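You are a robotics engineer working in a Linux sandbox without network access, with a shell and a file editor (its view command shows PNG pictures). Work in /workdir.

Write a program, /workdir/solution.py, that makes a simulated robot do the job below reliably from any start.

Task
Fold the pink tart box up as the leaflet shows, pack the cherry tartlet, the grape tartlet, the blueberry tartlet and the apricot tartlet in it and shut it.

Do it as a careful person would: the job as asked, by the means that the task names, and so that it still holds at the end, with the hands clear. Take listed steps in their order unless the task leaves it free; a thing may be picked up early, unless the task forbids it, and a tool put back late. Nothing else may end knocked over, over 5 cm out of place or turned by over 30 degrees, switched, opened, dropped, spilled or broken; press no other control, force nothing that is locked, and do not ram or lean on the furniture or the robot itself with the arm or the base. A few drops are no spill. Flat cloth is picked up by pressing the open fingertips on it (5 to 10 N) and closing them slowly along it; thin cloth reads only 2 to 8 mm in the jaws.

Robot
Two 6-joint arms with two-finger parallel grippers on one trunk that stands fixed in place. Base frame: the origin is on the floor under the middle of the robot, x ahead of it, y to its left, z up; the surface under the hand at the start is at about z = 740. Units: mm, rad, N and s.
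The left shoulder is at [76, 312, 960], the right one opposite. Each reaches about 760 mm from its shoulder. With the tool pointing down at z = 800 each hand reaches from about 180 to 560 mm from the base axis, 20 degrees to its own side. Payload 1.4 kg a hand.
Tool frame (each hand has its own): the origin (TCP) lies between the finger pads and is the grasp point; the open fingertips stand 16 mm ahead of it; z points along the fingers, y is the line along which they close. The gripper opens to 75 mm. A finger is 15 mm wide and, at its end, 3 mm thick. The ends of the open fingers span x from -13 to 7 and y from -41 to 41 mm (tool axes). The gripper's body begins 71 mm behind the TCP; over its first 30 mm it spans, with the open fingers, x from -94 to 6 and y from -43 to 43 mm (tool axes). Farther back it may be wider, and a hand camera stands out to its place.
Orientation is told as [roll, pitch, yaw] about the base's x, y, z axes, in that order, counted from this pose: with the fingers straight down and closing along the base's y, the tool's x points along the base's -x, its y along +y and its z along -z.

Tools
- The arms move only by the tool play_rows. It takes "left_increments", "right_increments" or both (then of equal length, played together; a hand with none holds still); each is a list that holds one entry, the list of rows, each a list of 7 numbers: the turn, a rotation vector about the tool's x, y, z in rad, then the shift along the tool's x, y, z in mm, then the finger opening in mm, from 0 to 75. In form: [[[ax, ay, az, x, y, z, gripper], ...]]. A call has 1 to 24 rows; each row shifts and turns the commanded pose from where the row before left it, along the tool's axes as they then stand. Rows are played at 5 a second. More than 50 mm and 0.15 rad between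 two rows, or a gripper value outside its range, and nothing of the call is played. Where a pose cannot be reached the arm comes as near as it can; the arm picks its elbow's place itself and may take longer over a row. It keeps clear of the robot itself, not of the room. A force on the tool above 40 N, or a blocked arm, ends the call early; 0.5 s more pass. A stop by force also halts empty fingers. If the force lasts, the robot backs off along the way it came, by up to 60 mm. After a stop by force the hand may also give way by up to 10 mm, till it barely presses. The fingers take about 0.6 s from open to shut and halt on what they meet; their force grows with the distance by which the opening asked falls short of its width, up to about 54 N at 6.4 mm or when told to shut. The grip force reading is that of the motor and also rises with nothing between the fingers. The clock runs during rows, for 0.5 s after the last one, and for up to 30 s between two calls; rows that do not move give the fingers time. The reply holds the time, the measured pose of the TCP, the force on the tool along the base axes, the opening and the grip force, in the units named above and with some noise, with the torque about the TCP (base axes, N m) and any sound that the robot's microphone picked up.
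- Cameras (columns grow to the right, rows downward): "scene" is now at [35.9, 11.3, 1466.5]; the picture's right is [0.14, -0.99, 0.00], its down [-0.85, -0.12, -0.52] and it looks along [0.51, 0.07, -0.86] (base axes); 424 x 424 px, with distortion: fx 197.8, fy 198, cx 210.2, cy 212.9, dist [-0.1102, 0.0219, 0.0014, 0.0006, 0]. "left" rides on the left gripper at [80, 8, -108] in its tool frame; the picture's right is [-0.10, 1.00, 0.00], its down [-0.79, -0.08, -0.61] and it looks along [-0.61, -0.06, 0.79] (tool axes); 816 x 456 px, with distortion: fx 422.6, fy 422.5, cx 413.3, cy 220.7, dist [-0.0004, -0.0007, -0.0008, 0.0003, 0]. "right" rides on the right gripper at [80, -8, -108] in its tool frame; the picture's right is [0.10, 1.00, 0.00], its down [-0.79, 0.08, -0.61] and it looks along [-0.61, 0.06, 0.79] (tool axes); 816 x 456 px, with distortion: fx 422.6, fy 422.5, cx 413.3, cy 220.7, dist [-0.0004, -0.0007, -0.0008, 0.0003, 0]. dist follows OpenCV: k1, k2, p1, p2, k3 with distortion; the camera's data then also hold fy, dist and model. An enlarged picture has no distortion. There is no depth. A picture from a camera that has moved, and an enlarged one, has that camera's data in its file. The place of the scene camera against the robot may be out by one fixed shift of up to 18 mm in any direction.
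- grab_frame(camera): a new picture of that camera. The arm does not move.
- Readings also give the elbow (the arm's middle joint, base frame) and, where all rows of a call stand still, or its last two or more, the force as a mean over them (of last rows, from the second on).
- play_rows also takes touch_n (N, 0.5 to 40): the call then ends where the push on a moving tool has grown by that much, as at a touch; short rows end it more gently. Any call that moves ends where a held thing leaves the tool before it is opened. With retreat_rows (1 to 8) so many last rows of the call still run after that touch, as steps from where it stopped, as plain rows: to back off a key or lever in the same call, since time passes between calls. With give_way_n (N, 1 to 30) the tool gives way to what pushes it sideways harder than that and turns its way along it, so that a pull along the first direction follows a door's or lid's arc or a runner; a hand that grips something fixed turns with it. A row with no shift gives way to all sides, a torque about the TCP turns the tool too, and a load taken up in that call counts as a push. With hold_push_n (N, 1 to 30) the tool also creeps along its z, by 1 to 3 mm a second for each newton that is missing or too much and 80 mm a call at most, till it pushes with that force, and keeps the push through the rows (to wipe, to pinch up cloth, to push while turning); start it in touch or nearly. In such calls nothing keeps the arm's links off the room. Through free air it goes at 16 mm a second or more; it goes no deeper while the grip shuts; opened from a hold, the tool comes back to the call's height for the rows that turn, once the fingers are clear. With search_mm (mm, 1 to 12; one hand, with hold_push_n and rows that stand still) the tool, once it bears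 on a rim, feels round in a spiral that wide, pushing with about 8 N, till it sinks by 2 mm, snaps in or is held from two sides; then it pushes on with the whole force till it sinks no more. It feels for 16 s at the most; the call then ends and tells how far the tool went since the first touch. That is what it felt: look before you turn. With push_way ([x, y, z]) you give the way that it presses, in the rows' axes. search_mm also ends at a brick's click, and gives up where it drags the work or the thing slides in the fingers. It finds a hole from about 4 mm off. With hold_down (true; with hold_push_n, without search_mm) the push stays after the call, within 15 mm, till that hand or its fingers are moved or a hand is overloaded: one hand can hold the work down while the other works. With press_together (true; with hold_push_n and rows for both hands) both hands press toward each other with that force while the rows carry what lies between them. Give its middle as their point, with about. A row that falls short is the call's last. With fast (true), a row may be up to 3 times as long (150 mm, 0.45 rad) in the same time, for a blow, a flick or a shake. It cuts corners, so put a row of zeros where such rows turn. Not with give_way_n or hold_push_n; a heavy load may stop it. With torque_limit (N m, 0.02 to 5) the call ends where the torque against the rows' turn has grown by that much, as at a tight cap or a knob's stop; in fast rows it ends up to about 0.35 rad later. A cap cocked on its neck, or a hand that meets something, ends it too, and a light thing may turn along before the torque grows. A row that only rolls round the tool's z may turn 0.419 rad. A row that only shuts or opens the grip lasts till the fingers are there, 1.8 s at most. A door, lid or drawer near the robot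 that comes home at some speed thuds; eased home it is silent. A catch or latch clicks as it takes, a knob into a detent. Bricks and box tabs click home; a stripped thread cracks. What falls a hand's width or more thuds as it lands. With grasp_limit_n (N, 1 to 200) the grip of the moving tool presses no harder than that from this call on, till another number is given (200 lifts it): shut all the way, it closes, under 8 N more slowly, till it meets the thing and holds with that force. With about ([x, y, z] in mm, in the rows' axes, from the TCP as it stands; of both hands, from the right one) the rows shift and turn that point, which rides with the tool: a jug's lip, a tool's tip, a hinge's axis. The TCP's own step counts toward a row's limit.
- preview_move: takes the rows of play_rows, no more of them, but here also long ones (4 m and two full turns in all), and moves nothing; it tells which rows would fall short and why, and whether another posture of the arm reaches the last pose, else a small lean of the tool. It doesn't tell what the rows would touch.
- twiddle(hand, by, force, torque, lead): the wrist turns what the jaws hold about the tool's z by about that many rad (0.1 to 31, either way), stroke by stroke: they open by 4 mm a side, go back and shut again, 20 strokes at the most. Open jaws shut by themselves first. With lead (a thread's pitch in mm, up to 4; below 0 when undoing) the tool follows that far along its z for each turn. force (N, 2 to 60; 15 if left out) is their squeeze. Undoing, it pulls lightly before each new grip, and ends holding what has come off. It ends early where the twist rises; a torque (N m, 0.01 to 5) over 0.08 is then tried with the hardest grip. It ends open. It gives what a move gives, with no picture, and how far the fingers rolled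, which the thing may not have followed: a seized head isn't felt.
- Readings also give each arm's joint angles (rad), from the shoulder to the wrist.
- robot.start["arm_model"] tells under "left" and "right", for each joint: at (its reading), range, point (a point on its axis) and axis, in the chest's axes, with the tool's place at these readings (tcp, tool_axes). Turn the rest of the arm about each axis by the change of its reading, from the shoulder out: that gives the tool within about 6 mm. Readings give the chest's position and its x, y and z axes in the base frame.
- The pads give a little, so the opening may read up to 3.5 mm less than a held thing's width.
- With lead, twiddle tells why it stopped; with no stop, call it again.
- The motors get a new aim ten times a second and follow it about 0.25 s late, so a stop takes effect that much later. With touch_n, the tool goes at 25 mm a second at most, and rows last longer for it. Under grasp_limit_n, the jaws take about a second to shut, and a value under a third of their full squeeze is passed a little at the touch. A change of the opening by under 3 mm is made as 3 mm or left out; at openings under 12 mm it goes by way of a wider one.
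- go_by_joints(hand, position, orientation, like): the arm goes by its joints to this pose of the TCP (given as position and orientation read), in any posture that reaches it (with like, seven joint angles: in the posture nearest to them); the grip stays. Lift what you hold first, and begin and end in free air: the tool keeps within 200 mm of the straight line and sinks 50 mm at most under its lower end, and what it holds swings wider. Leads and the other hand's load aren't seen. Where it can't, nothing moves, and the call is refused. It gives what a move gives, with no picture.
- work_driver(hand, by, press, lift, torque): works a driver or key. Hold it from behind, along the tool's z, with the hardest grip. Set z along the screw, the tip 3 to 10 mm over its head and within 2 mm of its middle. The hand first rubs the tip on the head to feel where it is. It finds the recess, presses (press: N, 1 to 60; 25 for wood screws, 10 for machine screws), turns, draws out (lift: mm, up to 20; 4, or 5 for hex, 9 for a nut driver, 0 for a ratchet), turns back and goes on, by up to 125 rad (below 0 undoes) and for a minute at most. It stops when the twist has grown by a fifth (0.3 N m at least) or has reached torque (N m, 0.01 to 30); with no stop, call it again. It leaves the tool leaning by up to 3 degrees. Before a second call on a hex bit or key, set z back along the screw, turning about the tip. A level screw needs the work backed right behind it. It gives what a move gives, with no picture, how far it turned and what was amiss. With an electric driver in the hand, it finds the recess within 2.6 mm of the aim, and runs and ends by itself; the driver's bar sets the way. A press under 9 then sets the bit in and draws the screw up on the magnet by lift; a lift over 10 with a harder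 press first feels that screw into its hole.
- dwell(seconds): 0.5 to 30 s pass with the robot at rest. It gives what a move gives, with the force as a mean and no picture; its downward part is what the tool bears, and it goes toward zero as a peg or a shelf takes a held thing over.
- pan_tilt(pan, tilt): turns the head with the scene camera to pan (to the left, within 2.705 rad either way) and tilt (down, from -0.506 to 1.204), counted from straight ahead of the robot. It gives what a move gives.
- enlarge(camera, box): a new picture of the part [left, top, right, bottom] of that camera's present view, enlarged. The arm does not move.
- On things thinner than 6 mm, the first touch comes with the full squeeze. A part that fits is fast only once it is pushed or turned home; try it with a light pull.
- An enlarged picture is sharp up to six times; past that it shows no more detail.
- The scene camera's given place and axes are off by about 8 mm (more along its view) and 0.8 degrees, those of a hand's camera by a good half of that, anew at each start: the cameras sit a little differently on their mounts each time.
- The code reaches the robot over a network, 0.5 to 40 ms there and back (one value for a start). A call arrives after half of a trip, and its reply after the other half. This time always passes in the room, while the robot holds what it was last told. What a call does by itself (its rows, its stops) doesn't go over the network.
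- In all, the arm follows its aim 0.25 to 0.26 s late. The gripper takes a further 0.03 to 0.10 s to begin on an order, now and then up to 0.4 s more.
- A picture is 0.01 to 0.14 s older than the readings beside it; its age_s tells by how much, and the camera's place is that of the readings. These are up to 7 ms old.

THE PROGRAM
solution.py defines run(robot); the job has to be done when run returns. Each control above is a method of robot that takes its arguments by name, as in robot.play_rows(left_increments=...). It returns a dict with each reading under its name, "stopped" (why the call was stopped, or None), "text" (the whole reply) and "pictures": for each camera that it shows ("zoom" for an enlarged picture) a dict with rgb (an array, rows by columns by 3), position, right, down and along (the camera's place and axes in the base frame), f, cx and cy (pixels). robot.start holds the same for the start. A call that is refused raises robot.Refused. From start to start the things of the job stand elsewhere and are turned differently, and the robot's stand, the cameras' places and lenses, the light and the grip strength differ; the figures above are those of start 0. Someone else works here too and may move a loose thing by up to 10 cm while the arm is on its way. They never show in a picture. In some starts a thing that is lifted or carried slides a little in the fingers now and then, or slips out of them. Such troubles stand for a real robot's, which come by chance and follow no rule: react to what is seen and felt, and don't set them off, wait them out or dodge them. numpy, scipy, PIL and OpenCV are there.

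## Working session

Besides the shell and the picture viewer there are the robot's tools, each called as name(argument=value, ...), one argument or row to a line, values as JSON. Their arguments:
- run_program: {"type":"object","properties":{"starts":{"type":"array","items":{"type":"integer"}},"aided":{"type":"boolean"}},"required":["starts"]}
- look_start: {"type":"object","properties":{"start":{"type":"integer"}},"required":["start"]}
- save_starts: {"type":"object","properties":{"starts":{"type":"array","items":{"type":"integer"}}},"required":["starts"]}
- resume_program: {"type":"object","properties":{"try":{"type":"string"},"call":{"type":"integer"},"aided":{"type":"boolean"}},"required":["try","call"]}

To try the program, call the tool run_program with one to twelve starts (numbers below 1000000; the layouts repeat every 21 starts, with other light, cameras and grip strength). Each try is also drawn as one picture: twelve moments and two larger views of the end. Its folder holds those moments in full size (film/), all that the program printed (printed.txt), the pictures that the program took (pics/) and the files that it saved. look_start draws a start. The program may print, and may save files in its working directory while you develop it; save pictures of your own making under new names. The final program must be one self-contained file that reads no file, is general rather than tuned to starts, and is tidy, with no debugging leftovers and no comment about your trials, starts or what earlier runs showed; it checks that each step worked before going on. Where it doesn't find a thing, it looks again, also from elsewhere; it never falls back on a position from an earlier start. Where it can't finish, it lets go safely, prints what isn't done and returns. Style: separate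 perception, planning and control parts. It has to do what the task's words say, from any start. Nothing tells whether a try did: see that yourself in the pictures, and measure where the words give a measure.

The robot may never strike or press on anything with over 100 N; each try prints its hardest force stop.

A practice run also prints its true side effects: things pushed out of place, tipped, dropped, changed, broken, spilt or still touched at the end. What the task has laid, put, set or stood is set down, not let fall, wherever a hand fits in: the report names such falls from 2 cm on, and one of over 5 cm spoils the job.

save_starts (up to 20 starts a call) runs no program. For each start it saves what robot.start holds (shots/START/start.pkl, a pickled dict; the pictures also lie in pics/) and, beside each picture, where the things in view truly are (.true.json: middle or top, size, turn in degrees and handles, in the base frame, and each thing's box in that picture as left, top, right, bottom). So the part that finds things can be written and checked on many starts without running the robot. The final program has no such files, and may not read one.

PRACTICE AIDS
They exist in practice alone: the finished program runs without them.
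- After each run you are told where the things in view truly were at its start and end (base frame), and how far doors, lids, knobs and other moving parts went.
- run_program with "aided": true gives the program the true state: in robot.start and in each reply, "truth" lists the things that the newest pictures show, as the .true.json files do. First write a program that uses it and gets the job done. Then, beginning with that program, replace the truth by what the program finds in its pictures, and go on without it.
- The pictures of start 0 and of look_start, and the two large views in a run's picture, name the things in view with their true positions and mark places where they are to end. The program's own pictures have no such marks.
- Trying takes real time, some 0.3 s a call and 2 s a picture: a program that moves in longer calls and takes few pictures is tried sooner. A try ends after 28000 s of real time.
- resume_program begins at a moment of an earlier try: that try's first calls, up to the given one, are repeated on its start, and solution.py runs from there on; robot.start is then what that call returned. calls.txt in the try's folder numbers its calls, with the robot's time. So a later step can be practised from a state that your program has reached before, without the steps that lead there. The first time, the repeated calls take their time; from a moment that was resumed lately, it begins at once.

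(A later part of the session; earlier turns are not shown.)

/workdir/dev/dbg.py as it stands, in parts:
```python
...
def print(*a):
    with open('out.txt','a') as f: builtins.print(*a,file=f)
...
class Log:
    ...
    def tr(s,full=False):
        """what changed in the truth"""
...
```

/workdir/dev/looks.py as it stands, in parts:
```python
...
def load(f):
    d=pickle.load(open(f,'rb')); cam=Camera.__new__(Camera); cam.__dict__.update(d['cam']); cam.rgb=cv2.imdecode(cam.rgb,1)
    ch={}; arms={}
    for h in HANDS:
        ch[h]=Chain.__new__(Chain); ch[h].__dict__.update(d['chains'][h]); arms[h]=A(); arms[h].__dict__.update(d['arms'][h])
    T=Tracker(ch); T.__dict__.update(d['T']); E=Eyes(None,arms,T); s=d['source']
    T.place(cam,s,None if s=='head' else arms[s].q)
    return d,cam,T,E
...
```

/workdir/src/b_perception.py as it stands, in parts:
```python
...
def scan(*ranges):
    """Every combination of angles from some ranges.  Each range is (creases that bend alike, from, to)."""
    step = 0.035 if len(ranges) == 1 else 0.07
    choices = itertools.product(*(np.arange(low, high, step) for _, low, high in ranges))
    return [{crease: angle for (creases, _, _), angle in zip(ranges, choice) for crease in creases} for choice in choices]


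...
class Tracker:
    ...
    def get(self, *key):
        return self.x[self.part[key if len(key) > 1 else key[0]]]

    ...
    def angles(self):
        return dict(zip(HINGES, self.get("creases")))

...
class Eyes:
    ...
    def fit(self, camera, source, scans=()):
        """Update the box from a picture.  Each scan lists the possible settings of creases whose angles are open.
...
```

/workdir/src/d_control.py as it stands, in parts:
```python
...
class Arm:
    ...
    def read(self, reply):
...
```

```bash
cd /workdir && cat dev/looks.py dev/ev.py dev/sheet.py; ls runs/085_start90/ | grep -i "o06" ; python3 dev/sheet.py 2 0.9 runs/085_start90/o0618_left.jpg runs/085_start90/o0627_left.jpg runs/085_start90/o0634_left.jpg runs/085_start90/o0659_left.jpg
```

```text
"""offline access to the saved looks"""
import sys,runpy,pickle,glob,time,numpy as np,cv2,re
src=''.join(open(f).read() for f in sorted(glob.glob('/workdir/src/[a-z]_*.py')))
exec(compile(src,'src','exec'))
np.set_printoptions(precision=2,suppress=True,linewidth=200)
class A: pass
def load(f):
    d=pickle.load(open(f,'rb')); cam=Camera.__new__(Camera); cam.__dict__.update(d['cam']); cam.rgb=cv2.imdecode(cam.rgb,1)
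    ch={}; arms={}
    for h in HANDS:
        ch[h]=Chain.__new__(Chain); ch[h].__dict__.update(d['chains'][h]); arms[h]=A(); arms[h].__dict__.update(d['arms'][h])
    T=Tracker(ch); T.__dict__.update(d['T']); E=Eyes(None,arms,T); s=d['source']
    T.place(cam,s,None if s=='head' else arms[s].q)
    return d,cam,T,E
def sheet(ims,cols,sc,out='a'):
    o=[]
    for t,im in ims:
        w,h=int(816*sc),int(456*sc); k=min(w/im.shape[1],h/im.shape[0]); im=cv2.resize(im,None,fx=k,fy=k,interpolation=cv2.INTER_AREA)
        p=np.zeros((h,w,3),np.uint8); p[:im.shape[0],:im.shape[1]]=(im if im.ndim==3 else im[...,None])[:h,:w]
        cv2.putText(p,t,(3,12),0,0.42,(255,255,0),1); o.append(p)
    while len(o)%cols: o.append(o[0]*0)
    cv2.imwrite(f'/workdir/tmp/{out}.png',np.vstack([np.hstack(o[i:i+cols]) for i in range(0,len(o),cols)])[...,::-1])
"""evaluate the saved looks: ev.py pattern [v]"""
exec(open('/workdir/dev/looks.py').read())
def ab(n): return ''.join(w[0] for w in n.split()).upper() if ' ' in n else n
def draw(T,cam):
    im=np.ascontiguousarray(cam.rgb.copy()); f=T.last_fit
    for p,ok in zip(f['pixels'],f['fits']): cv2.circle(im,tuple(np.round(p).astype(int)),2,(0,255,0) if ok else (0,0,255),-1)
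    return im
def one(f):
    d,cam,T,E=load(f); t0=time.time(); S=d['scans'] if 'scans' in d else [d['candidates']] if d['candidates'] else []; c=[{k:0 for s in S for k in s[0]}] if S else (); tr=d['truth']
    for k in HINGES:
        if np.isfinite(tr[k]) and not (c and k in c[0]) and abs(np.degrees(T.angles()[k])-tr[k])>2: T.expect(k,np.radians(tr[k]),0.015)
    if S and 'scans' not in d: T.disturb(0,0)
    ok=E.fit(cam,d['source'],S); r=E.last_share; b=T.get('box'); tb=d['box']; g=d['job'].get('gauge')
    e=b[[0,1,5]]-[*tb['centre'][:2],np.radians(tb['yaw']%360-180)]-(0 if g is None else g); e[2]=np.degrees(e[2])
    sc={k:(np.degrees(T.angles()[k]),tr[k]) for k in (c[0] if c else ())}
    return d,cam,T,r,e,sc,time.time()-t0
if __name__=='__main__':
    ims=[]; o=[]
    for f in sorted(glob.glob(f'/workdir/runs/{sys.argv[1]}.pkl')):
        d,cam,T,r,e,sc,dt=one(f); bad=any(abs(a-b)>4 for a,b in sc.values()) or (np.abs(e).max()>4 and d['job'].get('gauge') is not None and int(f[-8:-4])>15) or r[0]<0.65
        t=f"{f[-8:-4]}{d['source'][0]} {r[0]:.2f}/{r[1]}"+"c"*(r[2]-1)+(f" e{e.round()}" if np.abs(e).max()>2.5 else '')+''.join(f" {ab(k)}={a:.0f}/{b:.0f}" for k,(a,b) in sc.items())
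        if bad or len(sys.argv)>2: o.append(('*' if bad else '')+t)
        if bad or len(sys.argv)>2: ims.append((t,draw(T,cam)))
    print(' | '.join(o),f'{dt:.1f}s')
    if ims: sheet(ims[:16],4,0.47)
import sys,glob,cv2,numpy as np
# sheet.py cols scale files...
cols,sc=int(sys.argv[1]),float(sys.argv[2]); ims=[]
for f in sys.argv[3:]:
    im=cv2.imread(f); w,h=int(816*sc),int(456*sc); k=min(w/im.shape[1],h/im.shape[0]); im=cv2.resize(im,None,fx=k,fy=k,interpolation=cv2.INTER_AREA)
    o=np.zeros((h,w,3),np.uint8); o[:im.shape[0],:im.shape[1]]=im[:h,:w]
    cv2.putText(o,f.split('/')[-1][:-4],(3,12),0,0.42,(0,255,255),1); ims.append(o)
while len(ims)%cols: ims.append(ims[0]*0)
cv2.imwrite('/workdir/tmp/a.png',np.vstack([np.hstack(ims[i:i+cols]) for i in range(0,len(ims),cols)]))
o0615_left.jpg
o0618_left.jpg
o0627_left.jpg
o0634_left.jpg
o0638_left.jpg
o0655_left.jpg
o0659_left.jpg
o0664_left.jpg
o0673_left.jpg
o0678_left.jpg
o0694_head.jpg
```

View /workdir/tmp/a.png

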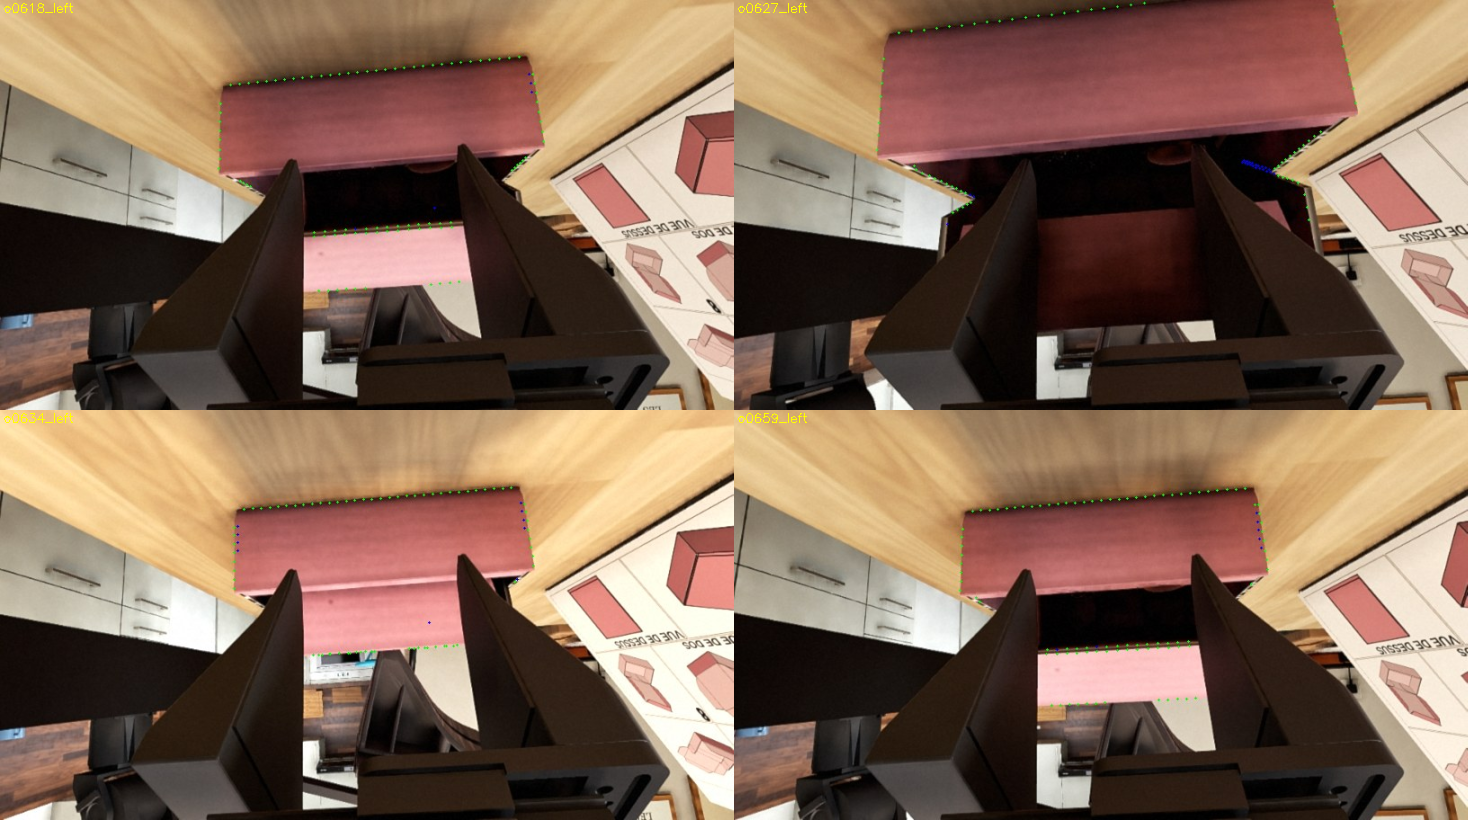

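```bash
cd /workdir && sed -n '/CP.*raise the back/,/CP.*pack the/p' runs/085_start74/out.txt | cut -c1-200 | sed -n '18,52p'; sed -n '140,226p' src/a_geometry.py | grep -n "TIP\|TART\|BOARD\|WIDEST"
```

```text
#545 lower_to l[5 28 34][52 34 34] e[0 -1 2] F[-3 4 1] g47/2 | 
#549 lower_to l[4 28 11][51 34 11] e[-1 -1 3] F[2 -1 4] g48/2 | 
  down [415.0, -94.0, 753.0] inbox[30. 27. 13.] tilt0
#553 set_down_tartlet l[-4 46 71][71 56 71] e[7 5 -2] F[6 -6 1] g75/0 | 
  look#554 l 0.93 86 err(-4,-2,0) 
  tarts#554 l c[409 -95 764]e[-5 -1  2]
  set [414.0, -94.0, 753.0] inbox[29. 27. 13.] tilt0
  grasp grape [ 8.31  0.   -0.35 -0.04]
  tarts#556 l g[260 293 772]e[-10  -2   1] a[215 202 770]e[-10  -4  -1]
#557 lower_to l[-141 387 40][-116 455 40] e[-4 2 -3] F[0 -1 2] g72/0 | 
  tarts#560 l g[260 293 772]e[-10  -2   1]
#561 lower_to l[-142 384 16][-117 452 16] e[-5 -1 -3] F[0 2 1] g72/0 | 
  held 48.4 1.6 [270.0, 294.0, 762.0] inbox[-115.  415.   22.] tilt0
#566 set_down_tartlet l[-129 395 54][-112 440 54] e[4 -1 1] F[-0 1 -3] g48/2 | 
#568 set_down_tartlet l[-39 25 77] e[2 -4 3] F[0 0 1] g0/41 | 
#568 set_down_tartlet l[-39 25 77] e[2 -4 3] F[0 0 1] g0/41 | 
Moving the grape tartlet: it slipped out of the fingers.
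#569 get_clear l[-38 10 159][-37 30 157] e[1 -5 1] F[6 -7 1] g20/0 | 
  tarts#572 h g[287 206 771]e[ -5  -2 -10] a[217 200 780]e[-8 -6  9] b[291 160 784]e[-10  -7  13]
  grasp grape [ 3.9   0.   -1.59 -0.04]
  tarts#574 l a[219 206 776]e[-6  0  5] g[283 204 781]e[-9 -4  0] b[293 162 770]e[-8 -5 -1]
#575 lower_to l[-61 334 51][-136 336 51] e[-2 1 -1] F[1 0 1] g75/0 | 
  tarts#578 l g[283 204 782]e[-9 -4  1] b[293 167 774]e[-8  0  3]
#579 lower_to l[-59 335 28][-133 337 28] e[-0 2 -1] F[-1 -1 4] g75/0 | 
  held 48.0 2.0 [294.0, 209.0, 772.0] inbox[-91. 330.  32.] tilt29
#584 set_down_tartlet l[-70 330 64][-118 331 64] e[2 -3 0] F[-0 -1 -3] g48/2 | 
#585 set_down_tartlet l[-42 2 78][-40 50 77] e[-0 -2 4] F[-7 8 -1] g48/2 | 
  look#586 l 0.97 156 err(-5,-2,0) 
  over [347.0, -94.0, 816.0] inbox[-38.  27.  76.] tilt27
#587 lower_to l[-43 4 35][-41 52 34] e[-1 -0 2] F[0 0 1] g48/2 | 
#591 lower_to l[-43 0 16][-41 48 15] e[-1 -4 6] F[-1 3 3] g48/2 | (384,-121,1)y0 
  down [343.0, -95.0, 753.0] inbox[-42.  26.  13.] tilt0
#595 set_down_tartlet l[-43 -6 70][-40 69 71] e[-1 3 -3] F[-0 1 -3] g75/0 | (385,-121,1)y0 
  look#596 l 0.98 149 err(-5,-2,0) 
  tarts#596 l g[335 -92 765]e[-7 -3  3] c[405 -96 767]e[-9 -2  5]
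12:TARTLETS = ("cherry", "grape", "blueberry", "apricot")
13:TART_RADIUS, TART_HEIGHT, TART_TAPER, BOARD = 26.3, 19.0, 0.35, 12.0
34:TIP = vec(3, 0, 15)
84:    def torques(self, q, force, point=TIP, moment=(0, 0, 0)):
```

```bash
cd /workdir && for s in 74 99 102 107 108; do echo "#### $s"; sed -n '/CP.*pack the/,$p' runs/085_start$s/out.txt | grep -v "lower_lid\|follow_both\|press_lid\|clamp_box" | cut -c1-200; done; sed -n '222,253p' src/c_planning.py
```

```text
#### 74
== CP 666 t=1111 pack the tartlets | (385,-121,1)y0 NS=90 FS=89 NBE=86 FBE=94 back=36 flap=58 NW=92 FW=90 
  look#668 l 0.89 170 err(-5,-4,0) 
  look#697 l 0.75 62c err(-3,-4,-0) 
#698 tuck_flap r[-1 3 90] e[-1 -1 -4] F[-5 -0 1] g0/40 | 
#699 tuck_flap r[-1 1 93] e[-1 -3 -2] F[0 -0 -2] g0/41 | lid=66 
#700 tuck_flap r[-0 0 95] e[-0 -3 0] F[1 -0 -1] g0/40 | (389,-121,1)y1 lid=65 
#701 tuck_flap r[2 7 97] e[2 3 2] F[-2 -2 2] g0/41 | (389,-120,1)y1 
#702 tuck_flap r[2 7 96] e[2 4 2] F[-4 -2 1] g0/41 | 
#703 tuck_flap l[27 138 66][-33 137 67] e[-3 1 -3] F[5 -2 -1] g60/0 | 
  look#704 l 0.91 96 err(-6,-5,0) 
  look#711 l 0.80 77c err(-7,-5,0) 
#712 guide_flap l[-30 78 54][31 78 54] e[0 1 -2] F[4 0 -2] g60/0 r[0 6 85] e[0 -0 -2] F[1 -2 6] g0/41 | lid=72 flap=107 
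#713 guide_flap l[-28 80 54][32 80 54] e[2 0 -2] F[3 -3 -3] g60/0 r[-1 7 84] e[-1 -2 3] F[-0 -7 14] g0/40 | 
#714 guide_flap l[-27 82 56][33 82 56] e[3 1 0] F[4 -1 -2] g60/0 r[-4 6 66] e[-4 -5 -9] F[3 -2 4] g0/41 | (386,-123,2)y1 lid=87 flap=97 
slope 0.119076257724413 True
#715 tuck_flap r[-15 7 52] e[-15 -6 -13] F[-3 -1 3] g0/40 | (376,-126,1)y1 lid=94 flap=86 
#716 tuck_flap l[-29 141 63][32 141 63] e[2 0 -3] F[4 -2 -2] g60/0 | 
  look#717 l 0.90 75 err(-6,-5,0) flap=104/86! score
  look#740 h 0.83 226c err(-4,-4,0) back=88/88 lid=94/95 score
== CP 740 t=1203 shut the lid | (375,-126,1)y1 NS=90 FS=90 NFE=90 NBE=90 FBE=90 back=88 lid=95 NW=92 FW=90 
END 740 1202.6 (375,-126,1)y1 NS=90 FS=90 NFE=90 NBE=90 FBE=90 back=88 lid=95 NW=92 FW=90 
#### 99
== CP 588 t=965 pack the tartlets | (376,-122,1)y0 NS=90 FS=89 NBE=86 FBE=88 back=34 flap=62 NW=95 FW=91 
  look#590 l 0.87 177c err(8,-1,0) 
  look#620 l 0.83 68c err(10,1,1) 
#621 tuck_flap r[-0 4 92] e[-0 0 -2] F[0 -0 -2] g0/38 | lid=67 
#622 tuck_flap l[-31 138 67][30 138 66] e[-0 2 -2] F[4 -2 -2] g60/0 | 
  look#623 l 0.75 82c err(6,-1,-2) 
  look#630 l 0.73 70c err(6,-3,-1) 
#631 guide_flap l[27 79 53][-33 79 54] e[-3 1 -2] F[3 2 0] g60/0 r[1 7 86] e[1 0 -1] F[0 -2 8] g0/38 | lid=72 flap=107 
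#632 guide_flap l[28 79 53][-33 79 54] e[-2 -0 -2] F[4 -0 -1] g60/0 r[0 6 84] e[0 -2 3] F[-2 -6 16] g0/38 | lid=74 
#633 guide_flap l[28 79 54][-32 79 55] e[-2 -2 -2] F[4 -1 -4] g60/0 r[0 5 78] e[0 -6 4] F[-2 -6 16] g0/37 | front=89 lid=80 flap=106 
#634 guide_flap l[27 80 53][-33 79 54] e[-3 -3 -2] F[4 -2 -3] g60/0 r[0 5 76] e[0 -7 6] F[-5 -8 22] g0/39 | 
slope 0.22177103144632856 True
#635 tuck_flap r[1 6 77] e[1 -4 2] F[-2 -1 -1] g0/38 | (375,-123,1)y-1 lid=81 flap=104 
#636 tuck_flap l[-27 147 65][33 147 65] e[3 4 -1] F[4 -2 -2] g60/0 | (375,-130,1)y-2 flap=91 
  look#637 l 0.77 62c err(9,2,0) lid=77/81 flap=104/91! score
  look#656 h 0.86 266c err(8,-1,0) back=88/88 lid=94/94 flap=90/85 score
== CP 656 t=1051 shut the lid | (375,-131,1)y-2 NS=90 FS=90 NFE=90 NBE=90 FBE=89 back=88 lid=94 NW=94 FW=90 
END 656 1050.8 (375,-131,1)y-2 NS=90 FS=90 NFE=90 NBE=90 FBE=89 back=88 lid=94 NW=94 FW=90 
#### 102
== CP 686 t=1127 pack the tartlets | (381,-132,1)y1 NS=91 FS=89 NBE=86 FBE=91 back=32 lid=-1 flap=52 NW=93 FW=90 
  look#688 l 0.90 157 err(2,7,-0) 
  look#718 l 0.86 70c err(4,8,0) 
#719 tuck_flap r[-1 1 91] e[-1 -2 -3] F[0 -0 -2] g0/35 | lid=68 
#720 tuck_flap r[-2 2 94] e[-2 -1 -0] F[1 -0 -2] g0/35 | lid=66 
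#721 tuck_flap l[-30 139 72][30 140 71] e[-0 1 -3] F[5 -1 -2] g60/0 | 
  look#722 l 0.90 97 err(3,7,0) 
  look#730 l 0.78 61c err(1,7,0) 
#731 guide_flap l[29 77 53][-31 78 54] e[-1 -1 -2] F[-2 5 1] g60/0 r[1 6 83] e[1 -1 -4] F[1 -2 5] g0/35 | lid=76 flap=108 
#732 guide_flap l[-27 78 56][33 78 55] e[3 -1 -1] F[2 -2 -1] g60/0 r[-9 4 65] e[-9 -5 -15] F[1 -0 4] g0/35 | (376,-137,2)y1 lid=88 flap=90 
slope 0.11629475746836294 True
#733 tuck_flap r[-12 6 55] e[-12 -7 -11] F[-0 -1 4] g0/36 | (374,-138,1)y1 lid=93 flap=87 
#734 tuck_flap l[-32 140 66][29 140 65] e[-2 1 -1] F[4 -3 -2] g60/0 | 
  look#735 l 0.91 75 err(3,9,0) flap=104/87! score
  look#746 h 0.88 273c err(3,7,0) back=89/88 lid=93/95 score
== CP 746 t=1207 shut the lid | (374,-138,1)y1 NS=91 FS=90 NBE=90 FBE=90 rim=90 back=88 lid=95 NW=92 FW=90 
END 746 1206.8 (374,-138,1)y1 NS=91 FS=90 NBE=90 FBE=90 rim=90 back=88 lid=95 NW=92 FW=90 
#### 107
== CP 575 t=973 pack the tartlets | (373,-128,1)y0 NS=90 FS=89 NBE=87 FBE=92 back=34 flap=59 NW=96 FW=91 
  look#577 l 0.98 217 err(8,3,0) 
  look#607 l 0.71 60c err(9,2,-0) 
#608 tuck_flap r[0 4 95] e[0 1 0] F[-0 -1 -2] g0/36 | lid=66 
#609 tuck_flap l[-31 137 67][29 138 66] e[-1 1 -3] F[6 -2 -1] g60/0 | 
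  look#610 l 0.77 88c err(7,3,0) 
  look#625 l 0.52 45c err(5,6,1) lid=66/70
#626 guide_flap l[-27 79 55][34 80 56] e[4 1 -1] F[-3 1 2] g60/1 r[-1 4 86] e[-1 -2 -1] F[0 -3 9] g0/36 | lid=75 flap=98 
#627 guide_flap l[-27 79 54][34 80 55] e[4 0 -2] F[1 -2 2] g60/0 r[-1 8 85] e[-1 -1 4] F[-1 -6 16] g0/36 | lid=71 flap=103 
#628 guide_flap l[-23 81 55][38 82 56] e[8 1 -0] F[3 -3 -2] g60/0 r[-13 3 55] e[-13 -8 -19] F[1 -2 3] g0/36 | (368,-131,1)y0 lid=93 flap=87 
slope 0.009845515082157811 True
#629 tuck_flap r[-12 6 51] e[-12 -7 -4] F[-2 -3 8] g0/36 | (369,-130,1)y-1 lid=92 flap=88 
#630 tuck_flap l[-26 144 62][35 144 62] e[4 3 -4] F[4 -2 -1] g60/0 | 
  look#631 l 0.91 83 err(9,2,0) flap=104/88! score
  look#647 h 0.87 270c err(9,3,1) back=89/88 lid=93/95 score
== CP 647 t=1065 shut the lid | (369,-129,1)y-1 NS=90 FS=90 NFE=90 NBE=89 FBE=90 back=88 lid=95 NW=96 FW=91 
END 647 1064.7 (369,-129,1)y-1 NS=90 FS=90 NFE=90 NBE=89 FBE=90 back=88 lid=95 NW=96 FW=91 
#### 108
== CP 574 t=956 pack the tartlets | (389,-126,1)y0 NS=90 FS=90 NBE=86 FBE=92 back=33 flap=61 NW=94 FW=90 
  look#576 l 0.98 130 err(-7,-0,-0) 
  look#605 l 0.77 64c err(-7,-1,-0) 
#606 tuck_flap r[-0 4 94] e[-0 0 -1] F[-2 -2 1] g0/45 | lid=66 
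#607 tuck_flap l[-30 138 64][30 138 64] e[-0 2 -4] F[4 -2 -1] g60/0 | 
  look#608 l 0.83 84c err(-8,-0,-0) 
  look#618 l 0.69 54c err(-7,-1,0) flap=103/109!
#619 guide_flap l[30 78 52][-30 78 52] e[-0 -0 -4] F[5 -2 -3] g60/0 r[-1 4 83] e[-1 -2 -4] F[-0 -2 6] g0/44 | lid=74 flap=107 
#620 guide_flap l[-30 78 52][30 78 52] e[-0 -2 -4] F[5 -2 -4] g60/0 r[-2 4 82] e[-2 -5 1] F[-0 -5 15] g0/45 | 
#621 guide_flap l[-30 78 53][30 78 53] e[-0 -3 -3] F[5 -3 -5] g60/0 r[-2 3 76] e[-2 -8 1] F[-0 -6 17] g0/45 | lid=80 
slope 0.2183768924474804 True
#622 tuck_flap r[-2 3 76] e[-2 -7 1] F[-0 -5 10] g0/44 | 
#623 tuck_flap l[-30 141 63][30 141 62] e[0 0 -3] F[5 -2 -2] g60/0 | lid=82 flap=92 
  look#624 l 0.85 61c err(-8,-0,-0) flap=104/92! score
  look#638 h 0.84 265c err(-6,-0,-0) back=89/88 lid=93/95 score
== CP 638 t=1040 shut the lid | (393,-125,1)y0 NS=90 FS=90 NFE=90 NBE=89 FBE=89 back=88 lid=95 NW=94 FW=90 
END 638 1040.3 (393,-125,1)y0 NS=90 FS=90 NFE=90 NBE=89 FBE=89 back=88 lid=95 NW=94 FW=90 
    for planned, opening in zip(steps, in_steps([planned.opening for planned in steps], steps[0].opening)):
        planned.opening = opening
    return [Step(steps[0].tool @ pose(position=-25 * EZ), steps[0].opening), *steps]


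def plan_carry(box, angles, back, lid):
    """Steps of a hand that holds the far wing by its corner, which turns in the jaws, and swings the lid up."""
    steps = []
    for share in np.linspace(0, 1, 15):
        state = {**angles, "back": angles["back"] + share * (back - angles["back"]), "lid": angles["lid"] + share * (lid - angles["lid"])}
        wing = fold(box, state)["far wing"]
        lean = np.interp(state["back"] + state["lid"], (0.3, 1.6), (0, 0.45))
        rotation = box[:3, :3] @ leaning(lean, 0, np.pi / 2)
        steps.append(Step(pose(rotation, apply(wing, (77 + 28, -255, CARD / 2)) - rotation @ (TIP - 9 * EZ)), speed=70))
    return steps


def plan_lower(box, angles):
    """Steps in which the shut fingers push the lid near its end: first the back wall goes home, then the lid comes down.

    They slide towards its crease all the while, so that their friction presses the box onto the table.
    """
    stages = np.array([(0, 0, 150, 0.6), (1.25, 0.1, 146, 0.7), (1.58, 0.3, 132, 0.7), (1.58, 0.75, 118, 0.6), (1.56, 1.2, 104, 0.5)])
    stages[:, :2] = np.maximum(stages[:, :2], (angles["back"], angles["lid"]))
    steps = []
    for back, lid, lever, lean in np.array([np.interp(np.arange(0, 4.1, 0.2), range(5), column) for column in stages.T]).T:
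        poses = fold(box, {**angles, "back": back, "lid": lid})
        steps.append(Step(touching(poses, "lid", (0, -135.5 - lever), box[:3, :3] @ leaning(-lean, 0.3), hand_points()),
                          0, poses["lid"][:3, 2], 70))
    return steps
```

```bash
cd /workdir && cat > tmp/fl.py <<'EOF'
exec(open('/workdir/dev/looks.py').read())
S=[scan((["lid"],1.05,1.68),(["flap"],0.85,1.9))]
for f in sorted(glob.glob('/workdir/runs/08[0-5]_*/look*.pkl'))+sorted(glob.glob('/workdir/runs/07[0-9]_*/look*.pkl')):
    d=pickle.load(open(f,'rb'))
    if d['source']!='left' or not d.get('scans') or list(d['scans'][0][0])!=['flap'] or d['truth']['back']<70: continue
    d,cam,T,E=load(f); tr=d['truth']; t0=time.time()
    a0=T.angles()
    E.fit(cam,'left',S); a=T.angles(); sc=T.last_scores.reshape(-1,15)
    print(f[14:-4],'%.2f/%d'%E.last_share[:2],'sum %.0f/%.0f (hand %.0f) flap %.0f/%.0f'%(np.degrees(a['back']+a['lid']),tr['back']+tr['lid'],np.degrees(a0['back']+a0['lid']),np.degrees(a['flap']),tr['flap']),'out %.0f in %.0f'%(sc[:,:7].max(),sc[:,8:].max()),'%.1fs'%(time.time()-t0))
EOF
python3 tmp/fl.py
```

```text
081_start35/look0665 0.42/60 sum 173/102 (hand 173) flap 103/104 out 163 in 166 1.0s
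081_start43/look0752 0.92/81 sum 182/182 (hand 182) flap 105/88 out 12 in 13 0.5s
082_start51/look0658 0.91/71 sum 183/182 (hand 182) flap 105/88 out 12 in 13 0.4s
082_start51/look0661 0.97/115 sum 183/185 (hand 157) flap 73/85 out 31 in 18 0.5s
082_start51/look0676 0.98/104 sum 183/182 (hand 176) flap 57/85 out 31 in 15 0.5s
082_start56/look0686 0.94/85 sum 172/182 (hand 179) flap 105/85 out 18 in 19 0.5s
082_start68/look0655 0.91/75 sum 175/177 (hand 174) flap 105/90 out -6 in -5 0.5s
085_start102/look0735 0.90/75 sum 183/182 (hand 180) flap 105/87 out -0 in 1 0.5s
085_start105/look0698 0.76/84 sum 172/177 (hand 172) flap 105/91 out 19 in 20 1.0s
085_start105/look0702 0.81/85 sum 171/177 (hand 153) flap 65/91 out 28 in 28 1.0s
085_start105/look0726 0.78/77 sum 181/177 (hand 154) flap 105/91 out 15 in 16 1.0s
085_start105/look0730 0.77/75 sum 181/177 (hand 154) flap 105/91 out 15 in 16 1.0s
085_start105/look0750 0.83/79 sum 182/181 (hand 175) flap 105/89 out -9 in -8 1.1s
085_start107/look0631 0.90/82 sum 174/182 (hand 181) flap 105/88 out 15 in 16 0.5s
085_start108/look0624 0.85/61 sum 169/173 (hand 168) flap 105/92 out 49 in 50 1.0s
085_start74/look0717 0.90/75 sum 182/185 (hand 180) flap 105/86 out 15 in 16 0.5s
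085_start90/look0634 0.88/63 sum 168/171 (hand 166) flap 105/91 out 59 in 60 1.1s
085_start90/look0638 0.81/62 sum 167/167 (hand 156) flap 96/91 out 43 in 44 1.1s
085_start90/look0659 0.92/92 sum 158/159 (hand 155) flap 60/63 out 123 in 115 0.6s
085_start90/look0664 0.91/90 sum 158/158 (hand 159) flap 60/63 out 128 in 120 1.2s
085_start90/look0678 0.92/87 sum 172/174 (hand 176) flap 105/90 out 20 in 21 0.5s
085_start96/look0680 0.85/85 sum 160/165 (hand 155) flap 59/61 out 171 in 164 1.2s
085_start96/look0687 0.97/93 sum 159/164 (hand 158) flap 58/61 out 162 in 155 1.1s
085_start96/look0711 0.87/62 sum 168/172 (hand 168) flap 105/91 out 73 in 74 1.0s
085_start99/look0637 0.77/62 sum 168/172 (hand 167) flap 105/91 out 46 in 47 1.0s
```

```bash
cd /workdir && cat > tmp/fl2.py <<'EOF'
exec(open('/workdir/dev/looks.py').read())
S=[scan((["lid"],1.05,1.68),(["flap"],0.85,1.9))]
for f in sorted(glob.glob('/workdir/runs/08[0-5]_*/look*.pkl')):
    d=pickle.load(open(f,'rb'))
    tr=d['truth']
    if d['source']!='left' or d.get('scans') or tr['back']<70 or tr['flap']>75: continue
    o=f[14:-4]
    for s in ((),S):
        d,cam,T,E=load(f); g=d['job'].get('gauge'); tb=d['box']
        E.fit(cam,'left',s); a=T.angles()
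        e=T.get('box')[[0,1,5]]-[*tb['centre'][:2],np.radians(tb['yaw']%360-180)]-(0 if g is None else g); e[2]=np.degrees(e[2])
        o+=' | %.2f/%d'%E.last_share[:2]+' sum %.0f/%.0f flap %.0f/%.0f'%(np.degrees(a['back']+a['lid']),tr['back']+tr['lid'],np.degrees(a['flap']),tr['flap'])+f' e{e.round()}'
    print(o)
EOF
python3 tmp/fl2.py
```

```text
080_start25/look0642 | 0.85/90 sum 157/157 flap 55/53 e[ 2. -2. -1.] | 0.83/86 sum 157/157 flap 53/53 e[ 0. -1. -1.]
080_start25/look0645 | 0.69/111 sum 155/155 flap 53/53 e[-0. -0. -1.] | 0.68/109 sum 155/155 flap 52/53 e[ 0. -0. -0.]
080_start28/look0670 | 0.78/71 sum 159/159 flap 61/61 e[ 2. -1.  0.] | 0.79/70 sum 159/159 flap 60/61 e[ 2. -1.  0.]
080_start28/look0673 | 0.84/104 sum 157/157 flap 60/61 e[-1.  1.  1.] | 0.82/108 sum 157/157 flap 59/61 e[-0.  1.  1.]
080_start30/look0662 | 0.78/68 sum 160/160 flap 55/56 e[-3.  1. -1.] | 0.95/63 sum 161/160 flap 77/56 e[-5.  3. -1.]
080_start30/look0665 | 0.65/87 sum 157/156 flap 55/56 e[-1. -0. -2.] | 0.74/73 sum 157/156 flap 81/56 e[-1. -0. -2.]
080_start32/look0708 | 0.76/65 sum 159/159 flap 59/59 e[ 2. -0. -0.] | 0.76/65 sum 159/159 flap 59/59 e[ 2. -0. -0.]
080_start32/look0711 | 0.90/104 sum 156/156 flap 58/59 e[-0.  1. -0.] | 0.92/104 sum 157/156 flap 58/59 e[-0.  1. -0.]
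080_start33/look0678 | 0.74/60 sum 159/158 flap 61/61 e[1. 1. 0.] | 0.83/68 sum 158/158 flap 60/61 e[ 1.  1. -0.]
080_start33/look0685 | 0.90/99 sum 156/156 flap 60/61 e[-0.  1.  0.] | 0.88/98 sum 156/156 flap 60/61 e[-0.  1.  0.]
081_start35/look0652 | 0.15/12 sum 158/133 flap 60/59 e[ 18. -56. -10.] | 0.25/19 sum 158/133 flap 60/59 e[ 18. -56. -10.]
081_start35/look0659 | 0.20/33 sum 154/128 flap 60/59 e[ 17. -60. -10.] | 0.52/49 sum 154/128 flap 60/59 e[ 17. -60. -10.]
081_start35/look0661 | 0.32/41 sum 151/118 flap 103/59 e[ 17. -60. -10.] | 0.40/53 sum 151/118 flap 103/59 e[ 17. -60. -10.]
081_start43/look0729 | 0.80/70 sum 157/157 flap 67/66 e[ 2. -1. -0.] | 0.80/70 sum 157/157 flap 68/66 e[ 3. -2. -0.]
081_start43/look0736 | 0.73/86 sum 159/158 flap 66/66 e[-0.  0. -0.] | 0.75/86 sum 159/158 flap 66/66 e[ 0.  0. -1.]
082_start51/look0641 | 0.85/67 sum 159/158 flap 60/60 e[ 1. -0. -0.] | 0.85/67 sum 159/158 flap 59/60 e[ 1.  0. -0.]
082_start51/look0644 | 0.93/94 sum 156/155 flap 59/60 e[-1.  0.  0.] | 0.94/94 sum 156/155 flap 59/60 e[-1.  0.  0.]
082_start56/look0661 | 0.81/67 sum 159/158 flap 61/60 e[4. 1. 0.] | 0.81/67 sum 159/158 flap 60/60 e[4. 1. 0.]
082_start56/look0664 | 0.93/94 sum 157/157 flap 60/60 e[2. 0. 1.] | 0.93/94 sum 157/157 flap 59/60 e[2. 0. 0.]
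082_start68/look0624 | 0.83/72 sum 159/159 flap 58/59 e[ 2. -0. -1.] | 0.83/73 sum 159/159 flap 57/59 e[ 2. -0. -1.]
082_start68/look0627 | 0.94/98 sum 157/157 flap 58/59 e[ 0.  1. -0.] | 0.95/98 sum 157/157 flap 58/59 e[-0.  1. -1.]
085_start102/look0718 | 0.86/70 sum 161/161 flap 51/52 e[2. 1. 0.] | 0.97/61 sum 161/161 flap 77/52 e[3. 0. 0.]
085_start102/look0722 | 0.90/97 sum 157/157 flap 51/52 e[-1. -1.  0.] | 0.92/97 sum 157/157 flap 51/52 e[-2. -1. -0.]
085_start105/look0682 | 0.67/58 sum 159/158 flap 58/57 e[ 1. -1. -0.] | 0.75/43 sum 159/158 flap 75/57 e[ 0.  0. -0.]
085_start105/look0685 | 0.69/75 sum 156/156 flap 57/57 e[-1.  0.  0.] | 0.69/74 sum 156/156 flap 57/57 e[-2.  0.  0.]
085_start107/look0607 | 0.71/60 sum 158/158 flap 58/59 e[ 1. -1. -0.] | 0.71/60 sum 159/158 flap 56/59 e[-0.  1. -0.]
085_start107/look0610 | 0.77/88 sum 156/155 flap 58/59 e[-1. -0.  0.] | 0.80/88 sum 156/155 flap 58/59 e[-1. -0.  0.]
085_start108/look0605 | 0.77/64 sum 158/158 flap 62/61 e[-0. -1.  0.] | 0.77/65 sum 158/158 flap 61/61 e[ 0. -1.  0.]
085_start108/look0608 | 0.83/84 sum 156/156 flap 61/61 e[-1. -0.  0.] | 0.86/86 sum 156/156 flap 61/61 e[-1. -0. -0.]
085_start74/look0697 | 0.75/62 sum 159/159 flap 59/58 e[ 3. -0. -1.] | 0.75/62 sum 159/159 flap 59/58 e[ 3. -0. -1.]
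085_start74/look0704 | 0.91/96 sum 156/156 flap 58/58 e[-1. -1. -0.] | 0.94/97 sum 156/156 flap 58/58 e[-1. -1. -0.]
085_start90/look0615 | 0.82/67 sum 159/158 flap 61/62 e[ 1.  0. -1.] | 0.82/68 sum 159/158 flap 60/62 e[ 1.  1. -1.]
085_start90/look0618 | 0.95/95 sum 158/157 flap 61/62 e[ 0.  0. -1.] | 0.96/95 sum 158/157 flap 61/62 e[ 0. -0. -1.]
085_start96/look0662 | 0.82/67 sum 159/159 flap 58/59 e[1. 1. 1.] | 0.83/67 sum 159/159 flap 56/59 e[1. 2. 0.]
085_start96/look0665 | 0.89/93 sum 156/156 flap 58/59 e[-0.  1.  1.] | 0.91/92 sum 157/156 flap 58/59 e[-0.  1.  0.]
085_start99/look0620 | 0.83/68 sum 158/159 flap 61/62 e[2. 2. 0.] | 0.81/68 sum 158/159 flap 60/62 e[ 2.  2. -1.]
085_start99/look0623 | 0.75/82 sum 157/157 flap 61/62 e[-2.  1. -2.] | 0.70/74 sum 157/157 flap 61/62 e[1. 1. 1.]
```

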